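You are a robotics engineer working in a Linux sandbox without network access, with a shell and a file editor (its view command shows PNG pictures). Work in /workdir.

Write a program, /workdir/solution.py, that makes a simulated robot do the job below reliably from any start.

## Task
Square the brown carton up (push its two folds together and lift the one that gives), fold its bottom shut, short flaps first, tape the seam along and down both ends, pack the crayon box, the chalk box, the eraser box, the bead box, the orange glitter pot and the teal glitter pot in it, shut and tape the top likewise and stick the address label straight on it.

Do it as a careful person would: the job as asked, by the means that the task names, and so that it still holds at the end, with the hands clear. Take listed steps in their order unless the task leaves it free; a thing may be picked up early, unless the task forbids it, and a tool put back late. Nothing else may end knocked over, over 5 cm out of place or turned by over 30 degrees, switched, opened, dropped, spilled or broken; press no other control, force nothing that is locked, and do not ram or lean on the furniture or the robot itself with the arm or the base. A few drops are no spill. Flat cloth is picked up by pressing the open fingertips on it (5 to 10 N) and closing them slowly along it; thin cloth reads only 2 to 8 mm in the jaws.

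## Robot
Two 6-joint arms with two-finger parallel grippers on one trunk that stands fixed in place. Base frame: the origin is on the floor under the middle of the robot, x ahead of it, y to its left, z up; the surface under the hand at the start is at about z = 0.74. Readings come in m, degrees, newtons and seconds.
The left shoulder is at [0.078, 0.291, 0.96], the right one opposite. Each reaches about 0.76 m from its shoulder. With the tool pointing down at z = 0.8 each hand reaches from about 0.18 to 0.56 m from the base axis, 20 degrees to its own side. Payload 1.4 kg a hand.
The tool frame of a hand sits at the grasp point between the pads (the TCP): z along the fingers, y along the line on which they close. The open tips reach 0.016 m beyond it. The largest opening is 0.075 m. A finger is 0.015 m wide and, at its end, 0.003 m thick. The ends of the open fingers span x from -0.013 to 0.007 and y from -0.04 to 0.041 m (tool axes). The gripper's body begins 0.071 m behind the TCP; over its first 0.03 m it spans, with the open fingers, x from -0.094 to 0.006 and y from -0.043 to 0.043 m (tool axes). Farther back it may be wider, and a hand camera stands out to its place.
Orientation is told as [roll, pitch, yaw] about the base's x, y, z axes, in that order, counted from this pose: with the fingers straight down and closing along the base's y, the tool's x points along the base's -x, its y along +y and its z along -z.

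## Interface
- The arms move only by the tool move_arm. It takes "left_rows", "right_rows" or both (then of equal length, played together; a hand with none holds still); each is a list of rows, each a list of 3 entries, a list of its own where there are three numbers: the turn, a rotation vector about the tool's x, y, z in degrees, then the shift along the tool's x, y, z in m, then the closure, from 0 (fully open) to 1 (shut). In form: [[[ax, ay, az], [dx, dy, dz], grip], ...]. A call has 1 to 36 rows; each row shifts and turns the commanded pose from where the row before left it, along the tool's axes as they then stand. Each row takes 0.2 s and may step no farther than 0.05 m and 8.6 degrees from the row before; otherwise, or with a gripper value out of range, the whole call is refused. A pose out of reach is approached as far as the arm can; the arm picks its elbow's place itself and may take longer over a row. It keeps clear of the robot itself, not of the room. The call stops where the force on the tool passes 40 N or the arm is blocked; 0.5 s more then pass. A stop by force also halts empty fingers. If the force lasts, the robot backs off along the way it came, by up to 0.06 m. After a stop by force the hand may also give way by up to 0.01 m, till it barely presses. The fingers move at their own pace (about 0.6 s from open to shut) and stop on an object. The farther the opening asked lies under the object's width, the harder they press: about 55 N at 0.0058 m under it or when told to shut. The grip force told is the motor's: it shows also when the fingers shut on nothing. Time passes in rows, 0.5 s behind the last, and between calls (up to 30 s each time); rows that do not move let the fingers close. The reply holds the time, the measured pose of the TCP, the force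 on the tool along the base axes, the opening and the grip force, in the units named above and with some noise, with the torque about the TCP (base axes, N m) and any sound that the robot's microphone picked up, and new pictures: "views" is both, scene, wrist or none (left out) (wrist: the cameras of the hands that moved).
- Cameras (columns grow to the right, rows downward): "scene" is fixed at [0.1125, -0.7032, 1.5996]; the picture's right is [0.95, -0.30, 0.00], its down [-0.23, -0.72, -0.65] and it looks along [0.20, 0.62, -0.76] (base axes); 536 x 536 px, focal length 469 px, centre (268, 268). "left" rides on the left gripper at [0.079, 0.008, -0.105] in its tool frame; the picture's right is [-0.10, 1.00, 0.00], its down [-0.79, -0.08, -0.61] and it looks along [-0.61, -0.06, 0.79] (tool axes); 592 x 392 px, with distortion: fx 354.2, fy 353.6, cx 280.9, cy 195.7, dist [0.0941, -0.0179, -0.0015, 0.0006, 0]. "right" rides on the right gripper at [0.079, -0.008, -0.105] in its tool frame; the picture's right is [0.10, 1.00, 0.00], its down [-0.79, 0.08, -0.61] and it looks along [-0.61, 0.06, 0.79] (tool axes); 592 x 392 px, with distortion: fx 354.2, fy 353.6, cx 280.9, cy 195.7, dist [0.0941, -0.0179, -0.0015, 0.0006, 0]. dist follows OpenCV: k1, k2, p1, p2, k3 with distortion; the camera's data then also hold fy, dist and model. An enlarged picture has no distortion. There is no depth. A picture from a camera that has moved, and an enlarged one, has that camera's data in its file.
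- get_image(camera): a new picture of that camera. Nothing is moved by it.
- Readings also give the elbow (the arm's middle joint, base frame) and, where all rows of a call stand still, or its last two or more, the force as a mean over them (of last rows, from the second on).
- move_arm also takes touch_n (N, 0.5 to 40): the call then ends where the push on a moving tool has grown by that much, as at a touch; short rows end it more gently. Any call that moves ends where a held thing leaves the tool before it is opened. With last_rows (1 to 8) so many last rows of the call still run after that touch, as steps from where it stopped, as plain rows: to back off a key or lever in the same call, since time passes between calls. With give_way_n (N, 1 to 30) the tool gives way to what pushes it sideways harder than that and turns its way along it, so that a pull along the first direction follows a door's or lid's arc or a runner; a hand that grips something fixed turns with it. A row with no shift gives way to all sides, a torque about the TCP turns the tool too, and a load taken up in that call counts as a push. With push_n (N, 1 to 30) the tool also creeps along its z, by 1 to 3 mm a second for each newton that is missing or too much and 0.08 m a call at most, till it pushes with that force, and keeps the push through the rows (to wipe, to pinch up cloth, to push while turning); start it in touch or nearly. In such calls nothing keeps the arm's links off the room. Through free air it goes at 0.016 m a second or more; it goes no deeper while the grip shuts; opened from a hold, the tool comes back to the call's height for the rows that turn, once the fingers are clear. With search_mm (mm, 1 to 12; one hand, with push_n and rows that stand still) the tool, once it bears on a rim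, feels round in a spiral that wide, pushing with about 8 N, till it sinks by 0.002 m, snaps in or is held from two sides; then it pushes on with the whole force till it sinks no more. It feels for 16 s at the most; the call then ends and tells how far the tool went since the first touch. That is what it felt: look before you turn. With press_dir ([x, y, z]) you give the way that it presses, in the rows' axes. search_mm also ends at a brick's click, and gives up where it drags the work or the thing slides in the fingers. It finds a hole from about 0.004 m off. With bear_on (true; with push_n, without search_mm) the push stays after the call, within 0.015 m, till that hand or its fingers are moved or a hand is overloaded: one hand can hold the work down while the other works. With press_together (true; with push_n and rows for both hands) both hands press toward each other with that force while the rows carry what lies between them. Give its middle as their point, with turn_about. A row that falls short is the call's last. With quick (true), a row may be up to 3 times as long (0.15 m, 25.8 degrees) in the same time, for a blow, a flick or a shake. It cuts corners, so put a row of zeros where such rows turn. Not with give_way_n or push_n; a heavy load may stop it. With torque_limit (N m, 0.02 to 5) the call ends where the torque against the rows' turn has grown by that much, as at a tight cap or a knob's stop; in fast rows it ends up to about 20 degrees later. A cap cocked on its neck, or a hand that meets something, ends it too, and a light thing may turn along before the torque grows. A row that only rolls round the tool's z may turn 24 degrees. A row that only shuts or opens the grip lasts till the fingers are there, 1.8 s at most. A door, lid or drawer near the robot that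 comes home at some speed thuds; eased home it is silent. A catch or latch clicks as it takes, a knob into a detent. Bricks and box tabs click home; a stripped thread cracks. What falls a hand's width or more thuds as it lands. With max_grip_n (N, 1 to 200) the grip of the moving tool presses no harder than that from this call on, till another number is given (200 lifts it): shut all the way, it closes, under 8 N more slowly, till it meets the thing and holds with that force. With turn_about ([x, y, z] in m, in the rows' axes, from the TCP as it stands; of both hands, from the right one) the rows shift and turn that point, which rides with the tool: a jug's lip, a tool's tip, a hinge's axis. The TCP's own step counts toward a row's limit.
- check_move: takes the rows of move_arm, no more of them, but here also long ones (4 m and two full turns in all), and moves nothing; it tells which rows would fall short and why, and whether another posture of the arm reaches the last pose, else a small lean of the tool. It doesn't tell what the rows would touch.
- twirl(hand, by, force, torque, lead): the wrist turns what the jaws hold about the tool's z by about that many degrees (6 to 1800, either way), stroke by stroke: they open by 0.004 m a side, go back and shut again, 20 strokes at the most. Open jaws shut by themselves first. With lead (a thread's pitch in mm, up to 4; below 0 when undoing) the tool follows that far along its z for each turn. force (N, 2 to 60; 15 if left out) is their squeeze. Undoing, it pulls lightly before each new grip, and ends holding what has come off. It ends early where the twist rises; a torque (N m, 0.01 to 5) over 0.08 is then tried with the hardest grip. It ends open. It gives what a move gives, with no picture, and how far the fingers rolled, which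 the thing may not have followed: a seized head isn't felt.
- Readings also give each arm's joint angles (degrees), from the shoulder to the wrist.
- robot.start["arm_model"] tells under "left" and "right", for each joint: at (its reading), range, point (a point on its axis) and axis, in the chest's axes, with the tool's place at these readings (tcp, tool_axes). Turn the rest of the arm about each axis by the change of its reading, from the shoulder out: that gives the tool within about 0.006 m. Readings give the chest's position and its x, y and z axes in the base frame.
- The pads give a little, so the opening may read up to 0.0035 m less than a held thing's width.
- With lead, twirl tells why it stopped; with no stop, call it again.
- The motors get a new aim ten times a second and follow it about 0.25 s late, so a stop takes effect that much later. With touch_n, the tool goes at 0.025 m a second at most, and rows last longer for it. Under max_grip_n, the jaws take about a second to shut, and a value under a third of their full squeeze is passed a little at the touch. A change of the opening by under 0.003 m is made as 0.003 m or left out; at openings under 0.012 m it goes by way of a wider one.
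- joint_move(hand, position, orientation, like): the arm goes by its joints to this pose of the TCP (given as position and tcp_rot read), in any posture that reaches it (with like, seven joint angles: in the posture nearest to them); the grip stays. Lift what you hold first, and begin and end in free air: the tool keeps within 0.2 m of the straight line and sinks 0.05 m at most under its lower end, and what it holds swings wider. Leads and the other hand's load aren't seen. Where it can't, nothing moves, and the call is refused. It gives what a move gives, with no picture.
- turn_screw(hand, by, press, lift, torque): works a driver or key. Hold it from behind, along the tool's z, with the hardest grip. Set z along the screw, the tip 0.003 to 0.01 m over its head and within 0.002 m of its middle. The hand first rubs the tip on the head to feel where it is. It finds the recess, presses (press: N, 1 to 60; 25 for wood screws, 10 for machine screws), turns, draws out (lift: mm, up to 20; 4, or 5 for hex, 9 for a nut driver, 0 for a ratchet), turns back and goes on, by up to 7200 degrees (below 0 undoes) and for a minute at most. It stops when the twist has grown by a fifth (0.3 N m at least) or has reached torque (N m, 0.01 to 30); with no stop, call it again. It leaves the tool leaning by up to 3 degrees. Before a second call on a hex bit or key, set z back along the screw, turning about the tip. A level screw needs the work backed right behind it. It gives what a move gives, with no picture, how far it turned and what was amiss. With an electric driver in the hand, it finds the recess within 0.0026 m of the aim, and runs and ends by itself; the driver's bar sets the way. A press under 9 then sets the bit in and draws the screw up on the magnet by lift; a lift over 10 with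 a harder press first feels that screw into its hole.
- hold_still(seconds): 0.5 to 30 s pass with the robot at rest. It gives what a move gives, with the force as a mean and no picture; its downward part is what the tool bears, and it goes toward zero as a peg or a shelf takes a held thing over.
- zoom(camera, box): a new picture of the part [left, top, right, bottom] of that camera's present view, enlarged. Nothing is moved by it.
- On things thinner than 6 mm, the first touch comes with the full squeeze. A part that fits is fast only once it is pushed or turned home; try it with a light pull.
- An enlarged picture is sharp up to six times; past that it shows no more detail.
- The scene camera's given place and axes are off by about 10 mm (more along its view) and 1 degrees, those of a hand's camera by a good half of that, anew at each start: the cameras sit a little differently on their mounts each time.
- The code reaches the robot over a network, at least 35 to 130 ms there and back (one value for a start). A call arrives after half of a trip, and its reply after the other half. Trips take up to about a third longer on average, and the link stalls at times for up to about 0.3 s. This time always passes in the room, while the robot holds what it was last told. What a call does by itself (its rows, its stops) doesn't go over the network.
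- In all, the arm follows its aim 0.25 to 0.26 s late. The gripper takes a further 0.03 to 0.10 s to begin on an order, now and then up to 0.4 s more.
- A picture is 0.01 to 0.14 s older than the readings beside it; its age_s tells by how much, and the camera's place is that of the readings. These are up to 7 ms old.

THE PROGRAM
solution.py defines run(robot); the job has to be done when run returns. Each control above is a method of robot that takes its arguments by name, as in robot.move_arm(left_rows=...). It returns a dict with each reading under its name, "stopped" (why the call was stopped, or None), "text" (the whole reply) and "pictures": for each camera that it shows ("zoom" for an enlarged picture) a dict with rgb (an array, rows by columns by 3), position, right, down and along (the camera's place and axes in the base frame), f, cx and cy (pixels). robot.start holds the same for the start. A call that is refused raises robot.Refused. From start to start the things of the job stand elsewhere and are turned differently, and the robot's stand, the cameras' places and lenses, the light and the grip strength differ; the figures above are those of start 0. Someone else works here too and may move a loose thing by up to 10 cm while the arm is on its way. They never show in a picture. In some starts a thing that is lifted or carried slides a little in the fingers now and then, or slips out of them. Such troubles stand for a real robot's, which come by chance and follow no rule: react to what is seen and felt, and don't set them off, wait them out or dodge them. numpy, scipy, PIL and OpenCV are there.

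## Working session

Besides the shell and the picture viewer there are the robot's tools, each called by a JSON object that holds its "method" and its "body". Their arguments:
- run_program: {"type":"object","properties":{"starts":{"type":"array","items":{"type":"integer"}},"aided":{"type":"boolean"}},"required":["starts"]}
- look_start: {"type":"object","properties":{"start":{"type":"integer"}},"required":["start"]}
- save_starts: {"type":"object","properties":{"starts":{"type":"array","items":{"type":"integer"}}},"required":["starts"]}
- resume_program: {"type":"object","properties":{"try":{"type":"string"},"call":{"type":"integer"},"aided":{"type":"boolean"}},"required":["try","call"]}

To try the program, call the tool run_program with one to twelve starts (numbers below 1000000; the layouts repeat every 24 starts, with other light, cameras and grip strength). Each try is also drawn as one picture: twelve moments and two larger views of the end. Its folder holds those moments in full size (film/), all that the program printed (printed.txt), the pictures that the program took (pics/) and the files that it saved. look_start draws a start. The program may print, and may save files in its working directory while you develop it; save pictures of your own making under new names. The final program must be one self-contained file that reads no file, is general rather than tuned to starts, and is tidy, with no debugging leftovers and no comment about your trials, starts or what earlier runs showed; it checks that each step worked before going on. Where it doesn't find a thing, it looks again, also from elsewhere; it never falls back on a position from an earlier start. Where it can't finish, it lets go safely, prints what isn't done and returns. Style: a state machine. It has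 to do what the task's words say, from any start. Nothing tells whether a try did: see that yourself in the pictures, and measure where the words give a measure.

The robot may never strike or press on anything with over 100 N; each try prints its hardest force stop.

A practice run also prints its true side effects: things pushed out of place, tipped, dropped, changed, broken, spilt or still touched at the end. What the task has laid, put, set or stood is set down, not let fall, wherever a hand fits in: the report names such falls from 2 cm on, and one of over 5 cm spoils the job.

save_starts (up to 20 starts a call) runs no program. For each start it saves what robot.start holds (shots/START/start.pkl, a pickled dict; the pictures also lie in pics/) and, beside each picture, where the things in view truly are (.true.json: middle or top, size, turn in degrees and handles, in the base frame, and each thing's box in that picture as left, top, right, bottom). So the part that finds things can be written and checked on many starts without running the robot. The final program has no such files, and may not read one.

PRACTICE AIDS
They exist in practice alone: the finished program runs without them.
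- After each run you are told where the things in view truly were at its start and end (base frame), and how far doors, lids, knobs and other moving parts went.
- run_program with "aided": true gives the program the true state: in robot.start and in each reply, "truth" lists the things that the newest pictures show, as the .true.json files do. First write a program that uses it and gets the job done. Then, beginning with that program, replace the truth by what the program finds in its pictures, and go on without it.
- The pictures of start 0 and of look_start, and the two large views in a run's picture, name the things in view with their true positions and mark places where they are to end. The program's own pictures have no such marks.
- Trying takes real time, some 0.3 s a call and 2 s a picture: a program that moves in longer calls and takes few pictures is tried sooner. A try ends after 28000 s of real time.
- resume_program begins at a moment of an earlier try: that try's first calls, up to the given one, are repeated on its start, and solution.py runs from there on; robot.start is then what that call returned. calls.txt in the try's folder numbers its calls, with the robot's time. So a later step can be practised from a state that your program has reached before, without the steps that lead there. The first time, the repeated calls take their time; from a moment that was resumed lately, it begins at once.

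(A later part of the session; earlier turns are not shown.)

```bash
cd /workdir && cat src/g3_tape.py src/g4_turn.py src/h_job.py dev/x45.py dev/devlib.py dev/l.sh dev/b.sh dev/off.py
```

```text
# ---------------------------------------------------------------- the tape gun
#
# The gun's frame: x toward its nose, z up from the plate that it lies on. To tape, the hand must hold the
# handle with its camera toward the nose, which the wrist only manages once the gun has been laid askew.

ROLLER, ROLLER_RADIUS = vec(.143, -.05, .029), .012
GUN_BALLS = vec((.137, -.051, .014, .014), (.137, -.051, .042, .014), (.105, -.035, .028, .028), (.032, .009, .028, .056),
                (-.06, -.017, .029, .016), (-.1, -.017, .029, .016), (-.142, -.017, .029, .016))
AHEAD, REVERSED = (tip_at(vec(-.055, -.017, .005), rot(Y, -10) @ rot(Z, turn) @ DOWN) for turn in (0, 180))
END = LONG / 2 + SKIN


def gun_room(gun, obstacles):
    return min((distance_to(box, gun @ GUN_BALLS[:, :3]) - GUN_BALLS[:, 3]).min() for box in obstacles)


def gun_rest(body, obstacles, on_table):
    """A free place where the gun can be laid down in one grip and taken up in the other."""
    places = [level(x, y, TABLE, yaw) for x in np.arange(.24, .6, .015) for y in np.arange(-.6, -.1, .015)
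              for yaw in (*range(-100, -20, 5), *range(20, 111, 5))]
    places = [place for place in places if on_table(place @ vec((-.03, -.02, 0), (.05, .03, 0), (.06, -.04, 0))).all()]
    rooms = body.easiest("right", [[place @ AHEAD, place @ REVERSED] for place in places], width=.05)
    places = [place for place, room in zip(places, rooms) if room > 8]
    gaps = np.array([gun_room(place, obstacles) for place in places])
    rooms = body.easiest("right", [[(place @ grip).shifted(up * Z) for grip in (AHEAD, REVERSED) for up in (0, .07)]
                                   for place in places], obstacles, width=.05)
    best = np.argmax(np.minimum(1000 * gaps, 30) + np.minimum(rooms, 20) - 30 * ((gaps < .008) | (rooms < 6)))
    log("  gun rest", places[best].p, round(places[best].yaw), round(1000 * gaps[best]), round(rooms[best]))
    return places[best]


def take_gun(body, gun, grip):
    pose, arm = gun @ grip, body.right
    body.travel("right", pose.shifted(.07 * Z), closure(.05))
    body.move(right=pose.shifted(.025 * Z))
    body.settle("right")
    body.move(right=pose, speed=.05)
    body.settle("right", tries=1)
    body.move(right=[1, 1, 1, 1])
    arm.carry(arm.pose.inverse() @ gun, GUN_BALLS, 4.3, vec(.02, 0, .028))
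    body.move(right=pose.shifted(.07 * Z), speed=.08)


def lay_gun(body, gun):
    arm = body.right
    pose = gun @ arm.held.inverse()
    body.travel("right", pose.shifted(.07 * Z))
    body.move(right=pose.shifted(.015 * Z), speed=.1)
    body.settle("right")
    body.move(right=pose, speed=.04)
    arm.carry()
    body.move(right=[pose] + [closure(.05)] * 3 + [pose.shifted(.07 * Z)], speed=.1)


class Taping:
    """The gun's way over a shut carton. In the seam's frame x runs from the far end to the near end and z is
    the height over the lid; the gun leans into the way that it goes."""

    def __init__(self, body, carton):
        self.body, self.arm = body, body.right
        self.seam = carton.pose @ level(0, 0, HINGE_HEIGHT[LEFT] + SKIN, 180)
        self.trim = np.zeros(3)
        self.arm.presses_at = self.arm.held @ ROLLER

    def pose(self, x, z, lean):
        R = np.column_stack([-sin(lean) * X - cos(lean) * Z, sin(lean) * Z - cos(lean) * X, Y])
        return self.seam @ Pose(vec(x, 0, z) + self.trim - R @ ROLLER, R) @ self.arm.held.inverse()

    @property
    def roller(self):
        return self.seam.local(self.arm.pose @ self.arm.presses_at)

    def roll(self, x, z, lean, push_x=0.0, push_z=0.0):
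        """Go to a place, pressing. What the soft arm falls short of it across the push is added next time."""
        push = vec(push_x, 0, push_z)
        self.body.move(right=(self.pose(x, z, lean), self.seam.R @ push), speed=.05)
        short = vec(x, 0, z) - self.roller
        self.trim = np.clip(self.trim + .6 * (short - dot(short, unit(push)) * unit(push)), -.025, .025)
        log("  #%d" % self.body.robot.calls, ints(vec(1000 * x, 1000 * z, lean, push_x, push_z)), ints(1000 * self.roller), "trim", ints(1000 * self.trim))

    def begin(self):
        """Up the far wall, over its edge and on until the roller holds both flaps."""
        wall = -END - ROLLER_RADIUS
        self.body.approach("right", self.pose(wall - .025, -.045, -15), None, 0)
        self.roll(wall, -.045, -15, 3)
        wall = self.roller[0]
        for z in (-.045, -.03, -.015):
            self.roll(wall, z, -15, 5)
        for z in np.arange(-.006, .02, .004):
            self.roll(wall, z, -10, 4)
            if self.roller[0] > wall + .007:
                break
        self.trim[2] = 0
        self.roll(max(self.roller[0], wall + .015), ROLLER_RADIUS, -5, 1, -3)
        self.trim[0] = 0
        for x in (-.085, -.065, -.04, -.02):
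            if x > self.roller[0] or x == -.02:
                self.roll(x, ROLLER_RADIUS, 25 + 250 * x, 0, -6)

    def finish(self):
        """Along the seam, over the near edge and down the wall; then tip the blade into the tape."""
        for x in (.01, .045, .075, END - .01):
            self.roll(x, ROLLER_RADIUS, 25 + 250 * x, 0, -6)
        top = self.roller[2]
        for _ in range(12):
            x, _, z = self.roller
            if z < top - ROLLER_RADIUS - .005:
                break
            round_edge = np.degrees(np.arccos(np.clip(1 - (top - z - .002) / ROLLER_RADIUS, 0, 1)))
            ahead = min(round_edge + 20, 90)
            self.roll(x + .007 * cos(ahead), z - .007 * sin(ahead), 52, -3 * sin(round_edge), -3 * cos(round_edge))
        wall, self.trim[0] = self.roller[0], 0
        for z in (-.02, -.034, -.047):
            self.roll(wall, min(z, self.roller[2]), 52, -5)
        for lean in (40, 30, 20):
            self.roll(wall, -.047, lean, -5); dbg('lean%d' % lean)
        self.body.move(right=[(self.pose(wall + .035, -.045, 20), FREE), self.pose(wall + .04, .05, 20)], speed=.08)

    def hold_down(self, carton):
        """Move the left hand from the seam to the left flap, to hold the carton against the gun."""
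        body = self.body
        point = self.seam @ vec(0, -.06, .002)
        ways = stack([self.pose(*key) for key in ((-.02, .012, 20), (.04, .012, 35), (.09, .012, 48), (.12, .01, 52), (.12, -.045, 52))])
        R = body.attitude("left", [point + .03 * Z, point], [TABLE_TOP], [carton.hull], self.arm.angles(ways))
        body.move(left=[FREE, body.left.aimed.shifted(.04 * Z)], speed=.08)
        body.approach("left", tip_at(point + .03 * Z, R), 1, 0)
        body.move(left=[tip_at(point, R), -18 * Z], speed=.06)


# ---------------------------------------------------------------- turning the carton over

AXLE = vec(-.085, 0, .02)


def axle_height(carton, angle):
    """How high the axle is while the carton, turned end over end by this much, touches the table."""
    corners = carton.pose.local(corners_of(carton.hull)) - AXLE
    return -(corners @ rot(Y, angle).T)[:, 2].min()


def turn_over(body, carton):
    """Two fingertips on the long walls make an axle. Lifted by it the carton swings onto its end, and led
    on with a little weight it rolls over the edge onto its bottom."""
    ground = level(*carton.pose.p[:2], TABLE, carton.pose.yaw)
    inward = ground.R[:, 1]
    angles = np.array([0, 15, 32, 54, 54, 64, 76, 88, 98, 108, 120, 140, 160, 180])
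    lifts = np.array([0, 0, 0, .015, .015] + [-.005] * 8 + [-.002])
    heights = np.array([axle_height(carton, angle) for angle in angles])
    rolled = np.cumsum(np.r_[0, heights[1:] * np.radians(np.diff(np.clip(angles, 60, 118)))])
    along = AXLE[0] + rolled + (-2 * AXLE[0] - rolled[-1]) * np.minimum(angles / 54, 1)
    axles = ground @ np.c_[along, 0 * along, heights + lifts]
    sweep = block(ground, (-.3, -SHORT / 2 - SKIN, 0), (.2, SHORT / 2 + SKIN, .3))
    ways = {}
    for hand in HANDS:
        points = axles + SIDE[hand] * (SHORT / 2 + SKIN + .005) * inward
        R = body.attitude(hand, points[[0, 3, 7, 10, 13]], body.solids[:1] + body.surroundings, [sweep], [])
        ways[hand] = [tip_at(point, R) for point in points]
        body.approach(hand, ways[hand][0].shifted(.02 * SIDE[hand] * inward), 1, 0)
    left, right = ways["left"], ways["right"]
    body.move(left[0], right[0], speed=.04)
    body.move([-6 * inward] * 2, [6 * inward] * 2); dbg(0)
    for k in range(1, len(angles)):
        body.move(left[k], right[k], speed=.08); dbg(angles[k])
    body.move([FREE, left[-1].shifted(.025 * inward)], [FREE, right[-1].shifted(-.025 * inward)], speed=.06)

# ---------------------------------------------------------------- the job

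class Job:
    """The state machine. Each state does one step, checks it and names the next state."""

    def __init__(self, robot):
        self.body = Body(robot)
        self.flat = None

    def find_carton(self):
        body = self.body
        body.move(left=0.0, right=0.0)
        body.park("left", "right")
        for name in ("scene", "left", "right"):
            if name != "scene":
                R = rot(Z, -25 * SIDE[name]) @ rot(Y, 10) @ DOWN
                body.travel(name, body.viewpoint(name, vec(.45, .05, TABLE), .42, R))
            camera = body.look(name)
            if name != "scene":
                body.park(name)
            flat = spot_flat(camera)
            if flat is not None:
                self.flat = facing_of_flat(body.look(name, flat.p) if name == "scene" else camera, flat)
            if self.flat is not None:
                return "calibrate"
        raise Trouble("the flat carton is not to be seen")

    def calibrate(self):
        body = self.body
        sightings = {}
        for hand, arm in body.arms.items():
            sightings[hand] = []
            for pose in calibration_poses(body, hand, self.flat, 11):
                body.travel(hand, pose)
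                body.wait(.5)
                camera = body.look(hand)
                edges = aligned_on_flat(camera, self.flat)
                if edges is not None:
                    sightings[hand].append(Sighting(arm.q - WIND_UP * arm.strain, camera, edges))
            body.park(hand)
        camera = body.look("scene", self.flat.p)
        edges = aligned_on_flat(camera, self.flat)
        scene = [] if edges is None else [Sighting(None, camera, edges)]
        self.flat, misfits = calibrate(body, self.flat, sightings, scene)
        log("calibrated", {h: len(s) for h, s in sightings.items()}, np.round(misfits, 1), self.flat.p, self.flat.yaw)
        return None
def experiment(job, body, state):
    global dbg
    def see(tag):
        arms(tag); C=job.C=body.things['carton']=upright(true_carton(job.C,tag)); return C
    def gun(p): snap('gun',p,.25); t=gun_true(); return level(*t['centre'][:2],TABLE,t['yaw'])
    sq=lambda C,**k: C._replace(corner=90.,**k)
    body.things['feeder']=block(level(.6,-.406,TABLE,0),(-.08,-.065,0),(.065,.065,.08))
    W=standing(.47,-.055,-38)
    if state=='put':
        body.things['carton']=job.C
        job.home=level(.51,-.237,TABLE,-7)
        job.rest=gun_rest(body,[W.hull,job.C.hull,body.things['feeder']],lambda p:p[:,0]>.31)
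        take_gun(body,job.home,AHEAD); lay_gun(body,job.rest); body.park('right'); job.rest=gun(job.rest.p)
        true_up(body,see('start'),W); body.park('left'); see('leaned'); checkpoint('leaned'); state='leaned'
    if state=='leaned':
        crease_far_flap(body,job.C); see('creased'); checkpoint('creased'); state='creased'
    if state=='creased':
        job.F=Folding(body,sq(job.C)); job.F.short_flaps(body); checkpoint('shorts'); state='shorts'
    if state=='shorts':
        job.F.left_flap(body); checkpoint('left'); state='left'
        if body.interrupted or now('back bottom flap')<80: return
    if state=='left':
        job.F.right_flap(body); C=see('shut'); checkpoint('shut'); state='shut'
        if C.upper[RIGHT]<80: return
    if state=='shut':
        take_gun(body,job.rest,REVERSED); checkpoint('held'); state='held'
    if state=='held':
        T=Taping(body,job.C); T.begin(); dbg('begun'); T.hold_down(job.C); dbg('hold'); T.finish(); dbg('cut')
        lay_gun(body,job.rest); body.move(left=[FREE,body.left.aimed.shifted(.04*Z)]); body.park('left','right'); see('taped')
        for h,x in (('left',-1),('right',1)):
            try:
                tg=job.C.pose@vec(x*.11,0,.02); c=[body.viewpoint(h,tg,d,R) for R in ATTITUDES[::3] for d in (.2,.28)]
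                c=[P for P in c if x*((P@body.eye(h)).p-tg)@job.C.pose.R[:,0]>.09]; e=body.ease(h,stack(c),body.outlines); body.travel(h,c[e.argmax()]); keep(body.look(h),'end'+h); body.park(h)
            except Trouble as t: log(t)
        checkpoint('taped'); state='taped'
    if state=='taped':
        job.C=sq(job.C,upper=SHUT,lower=OPEN); body.things['gun']=block(job.rest,(-.155,-.065,0),(.155,.065,.06))
        body.things['carton']=C0=job.C
        def dbg(t): arms(t); job.C=true_carton(job.C,t)
        turn_over(body,C0); dbg('free')
        C=job.C; job.C=body.things['carton']=standing(*C.pose.p[:2],C.pose.yaw+180,lower=SHUT); body.park('left','right'); snap('upright',C.pose.p); checkpoint('upright')

# ======== development harness
import base64, pickle, time, traceback, zlib, inspect
np.set_printoptions(precision=3, suppress=True, linewidth=220)
LOG = open('log.txt', 'w')
def log(*a):
    print(*a, file=LOG, flush=True)
RESUME = None
class Spy:
    def __init__(self, robot, calls=0):
        self._r = robot; self.start = robot.start; self.Refused = robot.Refused; self.calls = calls; self.truth = {}; self.clock = robot.start.get('clock', 0); self.job = None; self.verbose = False; self.last = robot.start
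        self.note(robot.start)
    def note(self, r):
        self.clock = r.get('clock', self.clock)
        for t in r.get('truth') or []:
            self.truth[t['name']] = dict(t, call=self.calls)
        if 'left_position' in r: self.last = r
    def __getattr__(self, name):
        f = getattr(self._r, name)
        def call(**k):
            r = f(**k); self.calls += 1; self.note(r)
            extra = [l for l in r['text'].split('\n') if name not in ('zoom', 'get_image') and not l.startswith(('left_', 'right_', 'chest', 'clock', 'left joints allow', 'right joints allow', 'truth', 'stops so far'))]
            if r['stopped'] or extra: log('  #%d t%.0f %s !!' % (self.calls, self.clock, name), r['stopped'] or '', ' ; '.join(extra)[:300])
            return r
        return call
SPY = None
def arms(tag='', hands=HANDS):
    b = SPY.job.body
    log('#%d t%.0f %s' % (SPY.calls, SPY.clock, tag), ' | '.join('%s %s e%s r%s f%s w%.0f F%.0f L%s' % (h[0], ints(1000 * b.arms[h].tip), ints(1000 * (b.arms[h].tip - b.arms[h].aimed @ TIP)), ints(rotvec(b.arms[h].pose.R @ b.arms[h].aimed.R.T)), ints(b.arms[h].felt), 1000*b.arms[h].width, norm(SPY.last[h+'_wrist_force']), ints(10*b.arms[h].lead[1:4])) for h in hands))
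def ints(v):
    return '(' + ','.join('%d' % round(x) for x in v) + ')'
def carton_truth(tag=''):
    s = ''; T = SPY.truth
    for n, t in sorted(T.items(), key=lambda kv: kv[0].split()[::-1]):
        if n.startswith('brown carton') and 'now' in t and t['call'] == SPY.calls:
            w = n.split()[2:]; s += ' %s%s:%.0f' % (dict(back='K', front='F', left='L', right='R')[w[0]], w[1][0], t['now'])
    b = T.get('brown carton inside', {}); c = T.get('brown carton', {})
    log('   #%d %s' % (SPY.calls, tag), s, 'in', ints(1000 * vec(*b['top'])), b.get('yaw'), ('F %s tilt %s' % (ints(1000 * vec(*c['centre'])), c.get('tilt')) if c.get('call') == SPY.calls else ''))
def snap(tag='', at=None, size=.25, cam='scene'):
    c = SPY.job.body.look(cam, at, size) if at is not None else SPY.job.body.look(cam)
    carton_truth(tag); keep(c, tag); return c
def keep(c, tag=''):
    cv2.imwrite('s%04d_%s.jpg' % (SPY.calls, str(tag).replace(' ', '_')), np.clip(c.rgb, 0, 255).astype(np.uint8)[..., ::-1], [1, 92])
def plain(o):
    return o
def checkpoint(state):
    job = SPY.job; r = job.body.robot; job.body.robot = None
    def pack(o):
        if isinstance(o, tuple) and hasattr(o, '_fields'): return ('__nt__', type(o).__name__, [pack(v) for v in o])
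        if isinstance(o, dict): return {k: pack(v) for k, v in o.items()}
        if isinstance(o, list): return [pack(v) for v in o]
        if isinstance(o, tuple): return ('__t__', [pack(v) for v in o])
        if hasattr(o, '__dict__') and type(o).__name__ in globals(): return ('__o__', type(o).__name__, pack(o.__dict__))
        return o
    scene_rgb = job.body.scene.rgb; job.body.scene.rgb = np.zeros(scene_rgb.shape, np.uint8)
    open('ck_%04d_%s.pkl' % (SPY.calls, state), 'wb').write(zlib.compress(pickle.dumps((SPY.calls, state, pack(job), SPY.truth))))
    job.body.robot = r
    log('== %s #%d t%.0f wall %.0f' % (state, SPY.calls, SPY.clock, time.time() - T0))
def unpack_state(o):
    if isinstance(o, dict): return {k: unpack_state(v) for k, v in o.items()}
    if isinstance(o, list): return [unpack_state(v) for v in o]
    if isinstance(o, tuple):
        if o[0] == '__nt__': return globals()[o[1]](*unpack_state(o[2]))
        if o[0] == '__t__': return tuple(unpack_state(o[1]))
        x = object.__new__(globals()[o[1]]); x.__dict__.update(unpack_state(o[2])); return x
    return o
def begin(robot):
    global SPY, T0
    T0 = time.time()
    if RESUME:
        calls, state, packed, truth = pickle.loads(zlib.decompress(base64.b64decode(RESUME)))
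        SPY = Spy(robot, calls); job = unpack_state(packed); job.body.robot = SPY; SPY.truth = {**truth, **SPY.truth}
        job.body.left, job.body.right = job.body.arms['left'], job.body.arms['right']
        for a in job.body.arms.values():
            for k, v in dict(bias=np.zeros(6), force=np.zeros(3), presses_at=TIP, weight=0., weight_at=TIP).items(): a.__dict__.setdefault(k, v)
        if 'things' not in job.body.__dict__: job.body.things = {'card': job.body.obstacles['card']}
        if 'left_position' in robot.start: job.body.read(robot.start)
    else:
        SPY = Spy(robot); job = Job(SPY); state = 'find_carton'
    SPY.job = job
    return job, state
def drive(job, state, until=()):
    while state and state not in until:
        checkpoint(state)
        state = getattr(job, state)()
    return state
def run(robot):
    job, state = begin(robot)
    try:
        experiment(job, job.body, state)
    except Exception:
        log(traceback.format_exc()); print('failed:', traceback.format_exc()[-120:])
    log('end #%d t%.0f wall %.0f' % (SPY.calls, SPY.clock, time.time() - T0))
def now(part):
    return SPY.truth['brown carton ' + part]['now']
def fresh(name):
    t = SPY.truth.get(name); return t is not None and t['call'] == SPY.calls
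def tube_truth(guess, theta=None):
    """Fit the tube's centre frame (x A->C, y to top flaps, z front->back) to the truth of the newest picture."""
    L, S = .2135, .1535
    T = {n[13:]: t for n, t in SPY.truth.items() if n.startswith('brown carton') and t['call'] == SPY.calls and 'centre' in t}
    ths = [t['now'] if n.split()[0] != 'back' else 180 - t['now'] for n, t in T.items() if n.endswith('wall')]
    th = ths[0] if ths else theta
    d = vec(cos(th), 0, sin(th)); n_ = vec(sin(th), 0, -cos(th))
    walls = {'front': (-S / 2 * d, Z, .0465), 'back': (S / 2 * d, -Z, .0465), 'left': (-L / 2 * X, n_, .0425), 'right': (L / 2 * X, -n_, .0425)}
    a, b, flaps = [], [], {}
    for n, t in T.items():
        w = n.split() or ['front', 'wall']; c, inw, h = walls[w[0]]
        if w[1] != 'wall':
            s = 1 if w[1] == 'top' else -1; f = t['now']; flaps[w[0][0].upper().replace('B', 'K') + w[1][0]] = f
            c = c + s * Y * (h + .0375 * cos(f)) + inw * .0375 * sin(f)
        a.append(c); b.append(t['centre'])
    a, b = np.array(a), np.array(b)
    at = lambda x: Pose(guess.p + x[:3], from_rotvec(x[3:]) @ guess.R)
    fit = least_squares(lambda x: np.r_[(at(x) @ a - b).ravel(), 1e-6 * x[3:]], np.zeros(6))
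    P = at(fit.x); log('    tube', ints(1000 * P.p), 'yaw %.0f axis %s th %.0f n%d res %.1f' % (P.yaw, ints(100 * P.R[:, 1]), th, len(a), 1000 * np.abs(fit.fun).max()))
    return P, th, flaps
def true_carton(guess, tag='', size=.25):
    """snapshot + Carton (z toward the bottom flaps) from the truth"""
    snap(tag, guess.pose.p + .03 * Z, size)
    T, th, f = tube_truth(guess.pose @ Pose(np.zeros(3), rot(X, -90)), guess.corner)
    up = tuple(f.get(k + 'b', a) for k, a in zip('LRFK', guess.upper)); lo = tuple(f.get(k + 't', a) for k, a in zip('LRFK', guess.lower))
    return Carton(T @ Pose(np.zeros(3), rot(X, 90)), th, up, lo)
def upright(C): return C._replace(pose=level(*C.pose.p, C.pose.yaw))
def gun_true():
    t=SPY.truth['red tape gun']; log('   gun',t['call'],t['centre'],t['yaw'],t['tilt']); return t
def dbg(t): arms(t); true_carton(SPY.job.C,t)
#!/bin/bash
# show log of newest run and montage of its snapshots: dev/l.sh cols scale [glob...]
cd /workdir; d=$(dev/last.sh); cd $d; echo $d; python3 /workdir/dev/short.py log.txt
c=${1:-3}; s=${2:-0.7}; shift; shift
if [ $# -gt 0 ]; then f=$(for g in "$@"; do ls s*$g*.jpg; done); else f=$(ls s*.jpg); fi
rm -f /workdir/tmp/m.png; [ -n "$f" ] && python3 /workdir/dev/mont.py /workdir/tmp/m.png $c $s $f
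#!/bin/bash
# usage: dev/b.sh experiment.py [checkpoint.pkl] ; builds solution.py with the dev harness
cd /workdir; cat src/*.py > tmp/lib.py; cat src/*.py dev/devlib.py "$1" > solution.py
if [ -n "$2" ]; then echo "RESUME = '$(base64 -w0 $2)'" >> solution.py; echo "resume: $2"; fi
python3 -m py_compile solution.py
import sys,json,glob,pickle; sys.path.insert(0,'/workdir/tmp')
from lib import *
np.set_printoptions(precision=3, suppress=True, linewidth=200)
class FakeRobot:
    def __init__(s,n=12): s.start=pickle.load(open('/workdir/shots/%d/start.pkl'%n,'rb'))
def fake_body():
    b=Body(FakeRobot())
    for h,a in b.arms.items(): a.q=a.aim=a.angles(PARK[h])
    return b
def truth(n):
    T={}
    for f in sorted(glob.glob('/workdir/shots/%d/pics/*.true.json'%n)):
        j=json.load(open(f))
        for t in (j['things'] if isinstance(j,dict) else j): T[t['name']]=t
    return T
def log(*a): print(*a)
def ints(v): return '(' + ','.join('%d' % round(x) for x in v) + ')'
import lib; lib.log=log
def why(b,h,poses,obstacles=(),width=None):
    out=[]
    for P in poses:
        q=b.arms[h].angles(P); m,r=b.arms[h].balls(q[None],width); s='j%s:%.0f'%(ints(q),room_in_joints(q))
        if len(obstacles):
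            d=np.array([distance_to(o,m[0])-r for o in obstacles]); k=np.unravel_index(d.argmin(),d.shape); s+=' o%d b%d %.0f'%(k[0],k[1],1000*d.min())
        out.append(s)
    print('   ',' | '.join(out))
```

```bash
cd /workdir && python3 - <<'E'
import re
s=open('src/d_body.py').read()
s=s.replace('''    @property
    def outlines(self):''','''    def attitudes(self, hand, points, obstacles, touched):
        """Tool axes for shut fingertips at each of these points, with room at each and little turning between."""
        turns = np.degrees(np.arccos(np.clip((np.einsum("aij,bij->ab", ATTITUDES, ATTITUDES) - 1) / 2, -1, 1)))
        cost, choices, rooms = 30 * ATTITUDES[:, 2, 2], [], []
        for point in points:
            steps = cost + .04 * turns ** 2
            choices.append(steps.argmin(1))
            rooms.append(self.ease(hand, tip_at(point, ATTITUDES), obstacles, width=0, touched=touched))
            cost = steps.min(1) + crowding(rooms[-1][:, None])
        chosen = [cost.argmin()]
        for choice in choices[:0:-1]:
            chosen.insert(0, choice[chosen[0]])
        log("  attitudes", hand, ints([r[c] for r, c in zip(rooms, chosen)]), [ints(100 * ATTITUDES[c, :, 2]) for c in chosen])
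        return ATTITUDES[chosen]

    @property
    def outlines(self):''')
open('src/d_body.py','w').write(s)
s=open('src/g4_turn.py').read()
s=s.replace('''        R = body.attitude(hand, points[[0, 3, 7, 10, 13]], body.solids[:1] + body.surroundings, [sweep], [])
        ways[hand] = [tip_at(point, R) for point in points]
''','''        keys = [0, 3, 7, 10, 13]
        turning = Slerp(keys, Rotation.from_matrix(
            body.attitudes(hand, points[keys], [TABLE_TOP] + body.surroundings, [sweep])))
        ways[hand] = [tip_at(point, turning(k).as_matrix()) for k, point in enumerate(points)]
''')
open('src/g4_turn.py','w').write(s)
s=open('src/a_head.py').read()
s=s.replace('import Rotation','import Rotation, Slerp')
open('src/a_head.py','w').write(s)
E
cat src/*.py > tmp/lib.py; cat > dev/t1.py <<'E'
from off import *
lib.ints=ints; lib.dbg=lambda *a:None
b=fake_body(); b.approach=lambda *a,**k:None; b.move=lambda *a,**k:None
b.things['card']=block(BASE,(.75,-.4,.7),(1.2,.4,1.08))
turn_over(b,standing(.48,-.052,-38,upper=SHUT))
E
cd dev; python3 t1.py; cd ..; dev/b.sh dev/x45.py runs/075_start14/ck_0249_held.pkl
```

```text
  attitudes left (21,21,21,16,-1) ['(15,-85,-50)', '(15,-85,-50)', '(15,-85,-50)', '(17,-94,-31)', '(43,-75,-50)']
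  attitudes right (21,21,21,21,21) ['(45,38,-81)', '(45,38,-81)', '(45,38,-81)', '(45,38,-81)', '(45,38,-81)']
resume: runs/075_start14/ck_0249_held.pkl
```

```bash
cd /workdir && cat > dev/t2.py <<'E'
from off import *
for n in range(24):
    T=truth(n); s='%2d '%n
    for k,t in T.items():
        if any(w in k for w in ('crayon','chalk','eraser','bead','glitter')) and 'centre' in t:
            c=t['centre']; s+=' %s(%3d,%4d,%4d)r%2d'%(k.replace('glitter','').split()[-2][:3] if 'pot' in k else k.split()[-2][:3],100*c[0],100*c[1],t.get('yaw',0),100*np.hypot(c[0]-.06,c[1]-.3))
    print(s)
print(list(T))
E
cd dev; python3 t2.py
```

```text
 0  cra( 27,  19,-115)r23 cha( 27,  43, -82)r25 era( 38,  41, -60)r34 bea( 55,  39, 106)r50 ora( 44,  27,-117)r38 tea( 44,  18,-160)r39
 1  cra( 40,  36,-170)r35 cha( 74,  25,-130)r68 era( 51,  34, -71)r45 bea( 46,  20,  23)r41 ora( 36,  23, -97)r31 tea( 30,  35,  37)r25
 2  cra( 29,  41, -59)r26 cha( 50,  41, 155)r46 era( 54,  53, 162)r53 bea( 39,  40, -84)r34 ora( 45,  52, 104)r45 tea( 52,  22, -93)r47
 3  cra( 68,   9,-153)r65 cha( 49,  37, 105)r43 era( 60,  26, -89)r54 bea( 57,  48, -28)r55 ora( 69,  29,  99)r63 tea( 64,  37,  71)r59
 4  cra( 52,  48, -61)r50 cha( 66,  34, -46)r60 era( 50,  23,-136)r44 bea( 60,  20,  74)r55 ora( 40,  22,  -4)r35 tea( 52,  33,  72)r46
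 5  cra( 48,  37, 166)r43 cha( 50,  57, 168)r51 era( 63,  46,  22)r59 bea( 38,  49, 129)r38 ora( 61,  33, 131)r55 tea( 72,  27,  57)r66
 6  cra( 31,  31,  -4)r25 cha( 52,  44,-116)r48 era( 61,  30, 153)r55 bea( 43,  46, 103)r40 ora( 57,   1, -41)r59 tea( 52,  31, 156)r46
 7  cra( 57,  31,  96)r52 cha( 53,  46, -57)r50 era( 65,  21, -85)r60 bea( 45,  30,  95)r39 ora( 36,  37,-142)r31 tea( 73,  39,  64)r67
 8  cra( 40,  32, -93)r34 cha( 35,  45,  54)r33 era( 52,  33, -59)r46 bea( 61,  45, -94)r57 ora( 72,  28, 168)r66 tea( 44,  42, -35)r40
 9  cra( 31,  28, -48)r25 cha( 35,  39, 163)r31 era( 47,  35,  -1)r42 bea( 45,  45,  99)r41 ora( 65,  13,-167)r61 tea( 65,  31,-139)r59
10  cra( 58,  32,  55)r52 cha( 42,  41,-169)r38 era( 30,   5, 178)r35 bea( 37,  15,  73)r34 ora( 58,  17, 123)r53 tea( 34,  31,  37)r28
11  cra( 52,  21,-169)r46 cha( 57,  34,  80)r51 era( 74,  29,  -5)r68 bea( 73,  13, -77)r69 ora( 40,  39, 123)r35 tea( 65,  18, 140)r60
12  cra( 58,  18,  38)r53 cha( 35,  50, 122)r35 era( 68,  38,  34)r62 bea( 46,  54,-141)r47 ora( 45,  36,  73)r39 tea( 46,  46, 142)r43
13  cra( 34,  30, 105)r28 cha( 31,  41, -86)r27 era( 56,   1, -62)r58 bea( 54,  36, 167)r49 ora( 50,  13,  25)r47 tea( 56,  27,  93)r50
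14  cra( 39,  35,-139)r34 cha( 51,  39,-133)r46 era( 65,  28, -88)r59 bea( 66,  48, 157)r63 ora( 61,  37, -89)r55 tea( 45,  50,  27)r44
15  cra( 43,  29, 148)r37 cha( 42,  40,  29)r37 era( 69,   6, -58)r68 bea( 67,  42, -85)r63 ora( 71,  18,-163)r66 tea( 61,  33, 126)r55
16  cra( 50,  32,  95)r44 cha( 35,  24,  77)r30 era( 56,  16, -72)r51 ora( 46,  17, -20)r42 tea( 28,  18,  75)r24
17  cra( 63,  48, -71)r60 cha( 47,  43, 157)r43 era( 73,  28, -61)r67 bea( 49,  55,  47)r50 ora( 75,  50,-142)r72 tea( 57,  36, -72)r52
18  cra( 46,  33, -11)r40 cha( 46,  45,  -4)r43 era( 60,  40,  75)r55 bea( 55,  53,-163)r54 ora( 69,  48,-119)r66 tea( 34,  49,-155)r34
19  cra( 57,  18,-163)r52 cha( 30,  45,  83)r28 era( 23,  35, -86)r18 bea( 55,  29,-127)r49 ora( 32,  21,-156)r27 tea( 42,  18,-176)r38
20  cra( 65,  12,-149)r62 cha( 44,  49, 168)r43 era( 71,  47,  12)r67 bea( 71,  33, -44)r65 ora( 59,  42,  89)r55 tea( 42,  37,-137)r37
21  cra( 48,  32,-127)r42 cha( 35,  29,  71)r29 era( 38,  42,  -1)r34 bea( 48,  42,-170)r43 ora( 63,  34,  46)r57 tea( 66,  43, -41)r61
22  cra( 45,  21,  38)r40 cha( 28,  25,  98)r23 era( 62,  -1, -28)r64 bea( 42,  42, -64)r38 ora( 58,  15, 126)r54 tea( 46,  33,-162)r40
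23  cra( 34,  30, -21)r28 cha( 30,  45,-102)r29 era( 47,  30, -12)r41 bea( 54,  51, -74)r53 ora( 48,  40,  38)r43 tea( 68,  42,-162)r63
['brown carton', 'crayon box', 'brown carton inside', 'chalk box', 'eraser box', 'bead box', 'orange glitter pot', 'teal glitter pot', 'address label', 'brown carton back bottom flap', 'brown carton back wall', 'brown carton back top flap', 'brown carton left bottom flap', 'brown carton front bottom flap', 'brown carton left wall', 'brown carton front top flap']
```

{"method": "resume_program", "body": {"try": "075_start14", "call": 249, "aided": true}}

```text
start 14: the program ran to its end; ended at 588 s after 97 calls; force stops 0; side effects: none; picture: runs/076_start14/film.png
truly, at the start (base frame, m): brown carton middle [0.458, 0.111, 0.742], turned -97.0 degrees; crayon box middle [0.397, 0.357, 0.75], turned -139.0 degrees; brown carton inside top [0.419, 0.116, 0.818], turned -97.0 degrees; chalk box middle [0.515, 0.395, 0.752], turned -133.0 degrees; eraser box middle [0.652, 0.281, 0.754], turned -88.0 degrees; bead box middle [0.668, 0.488, 0.755], turned 157.0 degrees; orange glitter pot middle [0.612, 0.379, 0.761], turned -89.0 degrees; teal glitter pot middle [0.458, 0.507, 0.761], turned 27.0 degrees; address label middle [0.58, -0.406, 0.815], turned -89.0 degrees; brown carton back bottom flap middle [0.357, -0.027, 0.751], turned to 0.0 degrees (shut 90.0, open 0.0); brown carton back wall middle [0.44, -0.037, 0.751], turned to 178.0 degrees (shut 90.0, open 0.0); brown carton front bottom flap middle [0.375, 0.122, 0.742], turned to 0.0 degrees (shut 90.0, open 0.0); brown carton left bottom flap middle [0.383, 0.151, 0.748], turned to 0.0 degrees (shut 90.0, open 0.0); brown carton left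 wall middle [0.462, 0.141, 0.748], turned to 2.0 degrees (shut 90.0, open 0.0); brown carton back top flap middle [0.523, -0.048, 0.751], turned to 0.0 degrees (shut 90.0, open 0.0); brown carton front top flap middle [0.542, 0.101, 0.742], turned to 0.0 degrees (shut 90.0, open 0.0)
truly, at the end (base frame, m): brown carton middle [0.427, -0.109, 0.787], turned 143.0 degrees; crayon box middle [0.397, 0.357, 0.75], turned -139.0 degrees; brown carton inside top [0.474, -0.048, 0.748], turned 143.0 degrees; chalk box middle [0.515, 0.395, 0.752], turned -133.0 degrees; eraser box middle [0.652, 0.281, 0.754], turned -88.0 degrees; bead box middle [0.668, 0.488, 0.755], turned 157.0 degrees; orange glitter pot middle [0.612, 0.379, 0.761], turned -89.0 degrees; teal glitter pot middle [0.458, 0.507, 0.761], turned 27.0 degrees; address label middle [0.58, -0.406, 0.815], turned -89.0 degrees; red tape gun middle [0.315, -0.499, 0.769], turned 48.0 degrees; label feeder middle [0.606, -0.406, 0.777], turned -89.0 degrees
truly, parts that move: brown carton back bottom flap turns from 90 (shut) to 0 (open) degrees: 0 at the start, -10.3 to 90.3 on the way, 90.2 at the end; brown carton back wall turns from 90 (shut) to 0 (open) degrees: 178 at the start, 89.5 to 178 on the way, 89.8 at the end; brown carton front bottom flap turns from 90 (shut) to 0 (open) degrees: 0 at the start, 0 to 90.3 on the way, 90.2 at the end; brown carton left bottom flap turns from 90 (shut) to 0 (open) degrees: 0 at the start, 0 to 117.2 on the way, 89.9 at the end; brown carton left wall turns from 90 (shut) to 0 (open) degrees: 2 at the start, 2 to 90.5 on the way, 90.2 at the end; brown carton back top flap turns from 90 (shut) to 0 (open) degrees: 0 at the start, 0 to 2.1 on the way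, 1.4 at the end; brown carton front top flap turns from 90 (shut) to 0 (open) degrees: 0 at the start, 0 to 1.2 on the way, 1.1 at the end; brown carton right bottom flap turns from 90 (shut) to 0 (open) degrees: 63.4 at the start, 63.4 to 118.2 on the way, 89.9 at the end
```

```bash
cd /workdir && dev/l.sh 4 0.6
```

```text
/workdir/runs/076_start14
  #251 t442 move_arm !!  heard: rip, snap
  #255 (-121,-45,-15,3,0) (-114,4,-47) trim (0,-3,1)
  #256 (-114,-45,-15,5,0) (-114,2,-47) trim (0,-4,2)
  #257 t448 move_arm !!  heard: rip
  #257 (-114,-30,-15,5,0) (-113,-2,-33) trim (0,-3,4)
  #258 (-114,-15,-15,5,0) (-114,-2,-21) trim (0,-2,7)
  #259 t450 move_arm !!  heard: rip
  #259 (-114,-6,-10,4,0) (-93,-5,14) trim (0,1,-5)
  #260 (-93,12,-5,1,-3) (-66,5,13) trim (-15,-2,-5)
  #261 t454 move_arm !!  heard: rip
  #261 (-65,12,9,0,-6) (-63,-1,13) trim (-1,-2,-5)
  #262 t455 move_arm !!  heard: rip
  #262 (-40,12,15,0,-6) (-45,-1,14) trim (2,-1,-5)
  #263 t457 move_arm !!  heard: rip
  #263 (-20,12,20,0,-6) (-21,0,14) trim (3,-1,-5)
#263 t457 begun l (432,-15,918) e(7,-6,9) r(-2,-2,0) f(0,-1,-15) w70 F17 L(17,9,-10) | r (476,-17,1119) e(-1,-3,6) r(0,-1,0) f(0,0,-5) w22 F6 L(-23,9,-10)
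   #264 begun  Kb:90 Fb:90 Lb:90 Rb:90 tube (475,-44,861) yaw -39 th 90
  attitude left (16,17,11,17,17,17,12) (-15,-85,-50)
#270 t473 hold l (515,1,917) e(0,0,6) r(-1,0,0) f(3,-3,-19) w0 F21 L(10,9,-19) | r (475,-17,1119) e(-2,-3,6) r(0,-1,0) f(-1,0,-4) w22 F5 L(-23,9,-10)
   #271 hold  Kb:90 Fb:90 Lb:90 Rb:90 tube (475,-45,861) yaw -39 th 90
  #272 t475 move_arm !!  heard: rip
  #272 (10,12,28,0,-6) (9,-1,13) trim (4,-1,-5)
  #273 t478 move_arm !!  heard: rip
  #273 (45,12,36,0,-6) (48,3,13) trim (2,-2,-5)
  #274 t479 move_arm !!  heard: rip
  #274 (75,12,44,0,-6) (71,-2,13) trim (4,-1,-5)
  #275 t481 move_arm !!  heard: rip
  #275 (99,12,50,0,-6) (96,0,13) trim (5,-1,-5)
  #276 (103,11,52,0,-3) (102,1,13) trim (6,-2,-5)
  #277 (108,10,52,0,-3) (105,2,12) trim (8,-3,-5)
  #278 (111,10,52,0,-3) (110,1,12) trim (9,-3,-5)
  #279 (116,10,52,0,-3) (128,5,-17) trim (2,-6,-5)
  #280 (128,-20,52,-5,0) (125,2,-28) trim (0,-7,0)
  #281 (128,-34,52,-5,0) (124,-1,-35) trim (0,-7,1)
  #282 (128,-47,52,-5,0) (125,-2,-48) trim (0,-6,1)
  #283 t490 move_arm !!  heard: snap
  #283 (128,-47,40,-5,0) (123,-6,-46) trim (0,-2,1)
#283 t490 lean40 l (515,1,917) e(0,0,6) r(-1,0,0) f(3,-3,-19) w0 F21 L(10,9,-19) | r (316,122,1032) e(1,0,-3) r(-1,-1,0) f(5,-2,-3) w22 F9 L(-10,-5,10)
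   #284 lean40  Kb:90 Fb:90 Lb:90 Rb:90 tube (475,-45,861) yaw -39 th 90
  #285 (128,-47,30,-5,0) (127,-6,-45) trim (0,1,-1)
#285 t491 lean30 l (515,1,917) e(1,0,6) r(-1,0,0) f(3,-3,-19) w0 F21 L(10,9,-19) | r (335,103,1050) e(-2,3,0) r(0,-1,1) f(7,-1,-5) w22 F9 L(-10,-1,10)
   #286 lean30  Kb:90 Fb:90 Lb:90 Rb:90 tube (475,-45,861) yaw -39 th 90
  #287 (128,-47,20,-5,0) (130,-7,-43) trim (0,5,-3)
#287 t493 lean20 l (515,1,917) e(1,0,6) r(-1,0,0) f(2,-2,-19) w0 F21 L(10,9,-19) | r (360,80,1063) e(-2,3,5) r(1,-1,1) f(4,-3,-2) w22 F9 L(-10,-5,10)
   #288 lean20  Kb:90 Fb:90 Lb:90 Rb:90 tube (475,-45,861) yaw -39 th 90
#289 t496 cut l (515,1,917) e(0,0,6) r(-1,0,0) f(3,-3,-19) w0 F21 L(10,9,-19) | r (330,99,1142) e(2,1,-11) r(0,0,0) f(-5,-4,5) w22 F9 L(-6,-9,10)
   #290 cut  Kb:90 Fb:90 Lb:90 Rb:90 tube (475,-45,861) yaw -39 th 90
#300 t524 taped l (245,562,933) e(3,0,-1) r(-1,0,0) f(-1,1,0) w0 F6 L(-10,9,10) | r (242,-559,928) e(-1,3,-6) r(1,0,-1) f(0,0,9) w50 F3 L(-10,-9,10)
   #301 taped  tube (475,-45,861) yaw -39 th 90
== taped #307 t541 wall 170
  attitudes left (21,21,21,7,-1) ['(15,-85,-50)', '(15,-85,-50)', '(15,-85,-50)', '(48,-82,-31)', '(43,-75,-50)']
  attitudes right (21,21,21,21,21) ['(45,38,-81)', '(45,38,-81)', '(45,38,-81)', '(45,38,-81)', '(45,38,-81)']
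#314 t557 0 l (457,70,873) e(-4,-3,-8) r(0,1,0) f(-3,-4,0) w0 F11 L(-10,11,-12) | r (358,-57,881) e(2,0,0) r(0,0,0) f(5,6,-3) w0 F10 L(10,-11,1)
   #315 0  Kb:90 Fb:90 Lb:90 tube (476,-44,861) yaw -38 th 90
#316 t558 15 l (456,77,921) e(2,-2,-6) r(0,0,0) f(-5,-1,3) w0 F6 L(-10,-9,10) | r (354,-46,931) e(5,5,4) r(1,-2,0) f(1,2,1) w0 F7 L(-10,-11,10)
   #317 15  Kb:90 Fb:90 Lb:90 tube (463,-35,886) yaw -43 axis (-22,18,-96) th 90
#318 t559 32 l (446,85,952) e(1,-1,-10) r(1,0,0) f(-5,-1,4) w0 F5 L(-10,-9,10) | r (344,-39,966) e(4,5,3) r(2,-2,0) f(1,1,2) w0 F7 L(-10,-11,10)
   #319 32  Kb:90 Fb:90 Lb:90 tube (441,-22,900) yaw -45 axis (-41,32,-86) th 90
#320 t561 54 l (436,92,982) e(2,-2,-13) r(1,1,0) f(-5,0,5) w0 F6 L(-10,-9,10) | r (332,-30,997) e(2,6,2) r(1,-1,1) f(1,0,4) w0 F5 L(-10,-11,10)
   #321 54  Kb:90 Fb:90 Lb:90 tube (357,43,901) yaw -170 axis (-67,73,11) th 90
#322 t562 54 l (435,92,983) e(1,-3,-12) r(1,1,-1) f(-5,-1,4) w0 F6 L(-10,-9,10) | r (331,-31,996) e(1,4,1) r(1,-1,0) f(1,0,3) w0 F7 L(-10,-11,10)
   #323 54  Kb:90 Fb:90 Lb:90 tube (373,28,898) yaw -91 axis (-70,70,-13) th 90
#324 t563 64 l (440,85,969) e(-7,1,-2) r(0,1,-1) f(-1,-7,-2) w0 F6 L(10,9,-10) | r (342,-44,969) e(0,2,-2) r(0,0,0) f(3,3,2) w0 F5 L(10,9,-10)
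   #325 64  Kb:90 Fb:90 Lb:90 tube (397,17,877) yaw -52 axis (-70,66,-26) th 90
#326 t564 76 l (472,54,955) e(-11,-1,-2) r(0,2,-1) f(-1,-6,-1) w0 F7 L(10,-9,-10) | r (375,-75,951) e(-3,0,-6) r(0,1,0) f(2,2,4) w0 F10 L(10,-9,-10)
   #327 76  Kb:90 Fb:90 Lb:90 tube (420,-4,860) yaw -56 axis (-73,67,-10) th 90
#328 t566 88 l (509,26,943) e(-6,-3,9) r(-1,0,-1) f(-1,-6,-3) w0 F6 L(10,-9,-10) | r (408,-98,936) e(-3,3,3) r(1,0,0) f(4,4,1) w0 F10 L(10,-9,-10)
   #329 88  Kb:90 Fb:90 Lb:90 tube (444,-18,851) yaw 139 axis (-72,69,6) th 90
#330 t567 98 l (535,8,942) e(-7,0,12) r(-1,-1,-2) f(0,-8,-3) w0 F7 L(10,9,-10) | r (439,-119,935) e(1,4,5) r(1,-1,0) f(1,2,1) w0 F10 L(10,-9,10)
   #331 98  Kb:90 Fb:90 Lb:90 tube (462,-30,855) yaw 139 axis (-73,65,21) th 90
#332 t569 108 l (565,-15,937) e(-3,-1,10) r(-1,-1,-2) f(0,-8,-2) w0 F7 L(10,9,-10) | r (469,-142,928) e(5,1,0) r(0,-1,0) f(0,2,3) w0 F10 L(10,-9,10)
   #333 108  Kb:90 Fb:90 Lb:90 tube (481,-44,856) yaw 138 axis (-68,62,39) th 90
#334 t570 120 l (587,-36,927) e(-7,-2,10) r(-1,1,-2) f(2,-9,-2) w0 F7 L(10,-1,-10) | r (490,-163,915) e(1,0,-1) r(0,0,0) f(1,3,2) w0 F10 L(10,-9,10)
   #335 120  Kb:90 Fb:90 Lb:90 tube (493,-58,854) yaw 139 axis (-63,55,55) th 90
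#336 t572 140 l (591,-37,899) e(-2,-4,18) r(-2,-1,-2) f(0,-8,-5) w0 F8 L(10,-9,10) | r (493,-163,888) e(5,1,7) r(0,-1,0) f(4,4,0) w0 F5 L(10,9,-10)
   #337 140  Kb:90 Fb:90 Lb:90 tube (484,-51,845) yaw 141 axis (-52,43,74) th 90
#338 t573 160 l (588,-38,838) e(-5,-5,10) r(-2,0,-2) f(0,-7,-5) w0 F9 L(10,-9,10) | r (490,-163,830) e(1,0,2) r(0,0,0) f(4,5,0) w0 F6 L(10,9,-10)
   #339 160  Kb:90 Fb:90 Lb:90 tube (473,-47,820) yaw 142 axis (-27,21,94) th 90
#340 t575 180 l (590,-38,775) e(-3,-5,9) r(-2,0,-2) f(0,-8,-5) w0 F10 L(10,-9,10) | r (492,-162,769) e(4,1,2) r(0,0,0) f(4,5,0) w0 F5 L(10,9,-10)
   #341 180  Kb:90 Fb:90 Lb:90 tube (473,-48,788) yaw 143 axis (0,0,100) th 90
#342 t577 free l (614,-16,775) e(5,-2,9) r(0,-1,0) f(-2,2,1) w0 F9 L(10,-9,10) | r (472,-182,759) e(-1,0,-7) r(0,1,0) f(-1,-2,4) w0 F5 L(-10,9,-10)
   #343 free  Kb:90 Fb:90 Lb:90 tube (474,-48,788) yaw 143 axis (0,0,100) th 90
   #346 upright 
== upright #346 t588 wall 228
end #346 t588 wall 228
```

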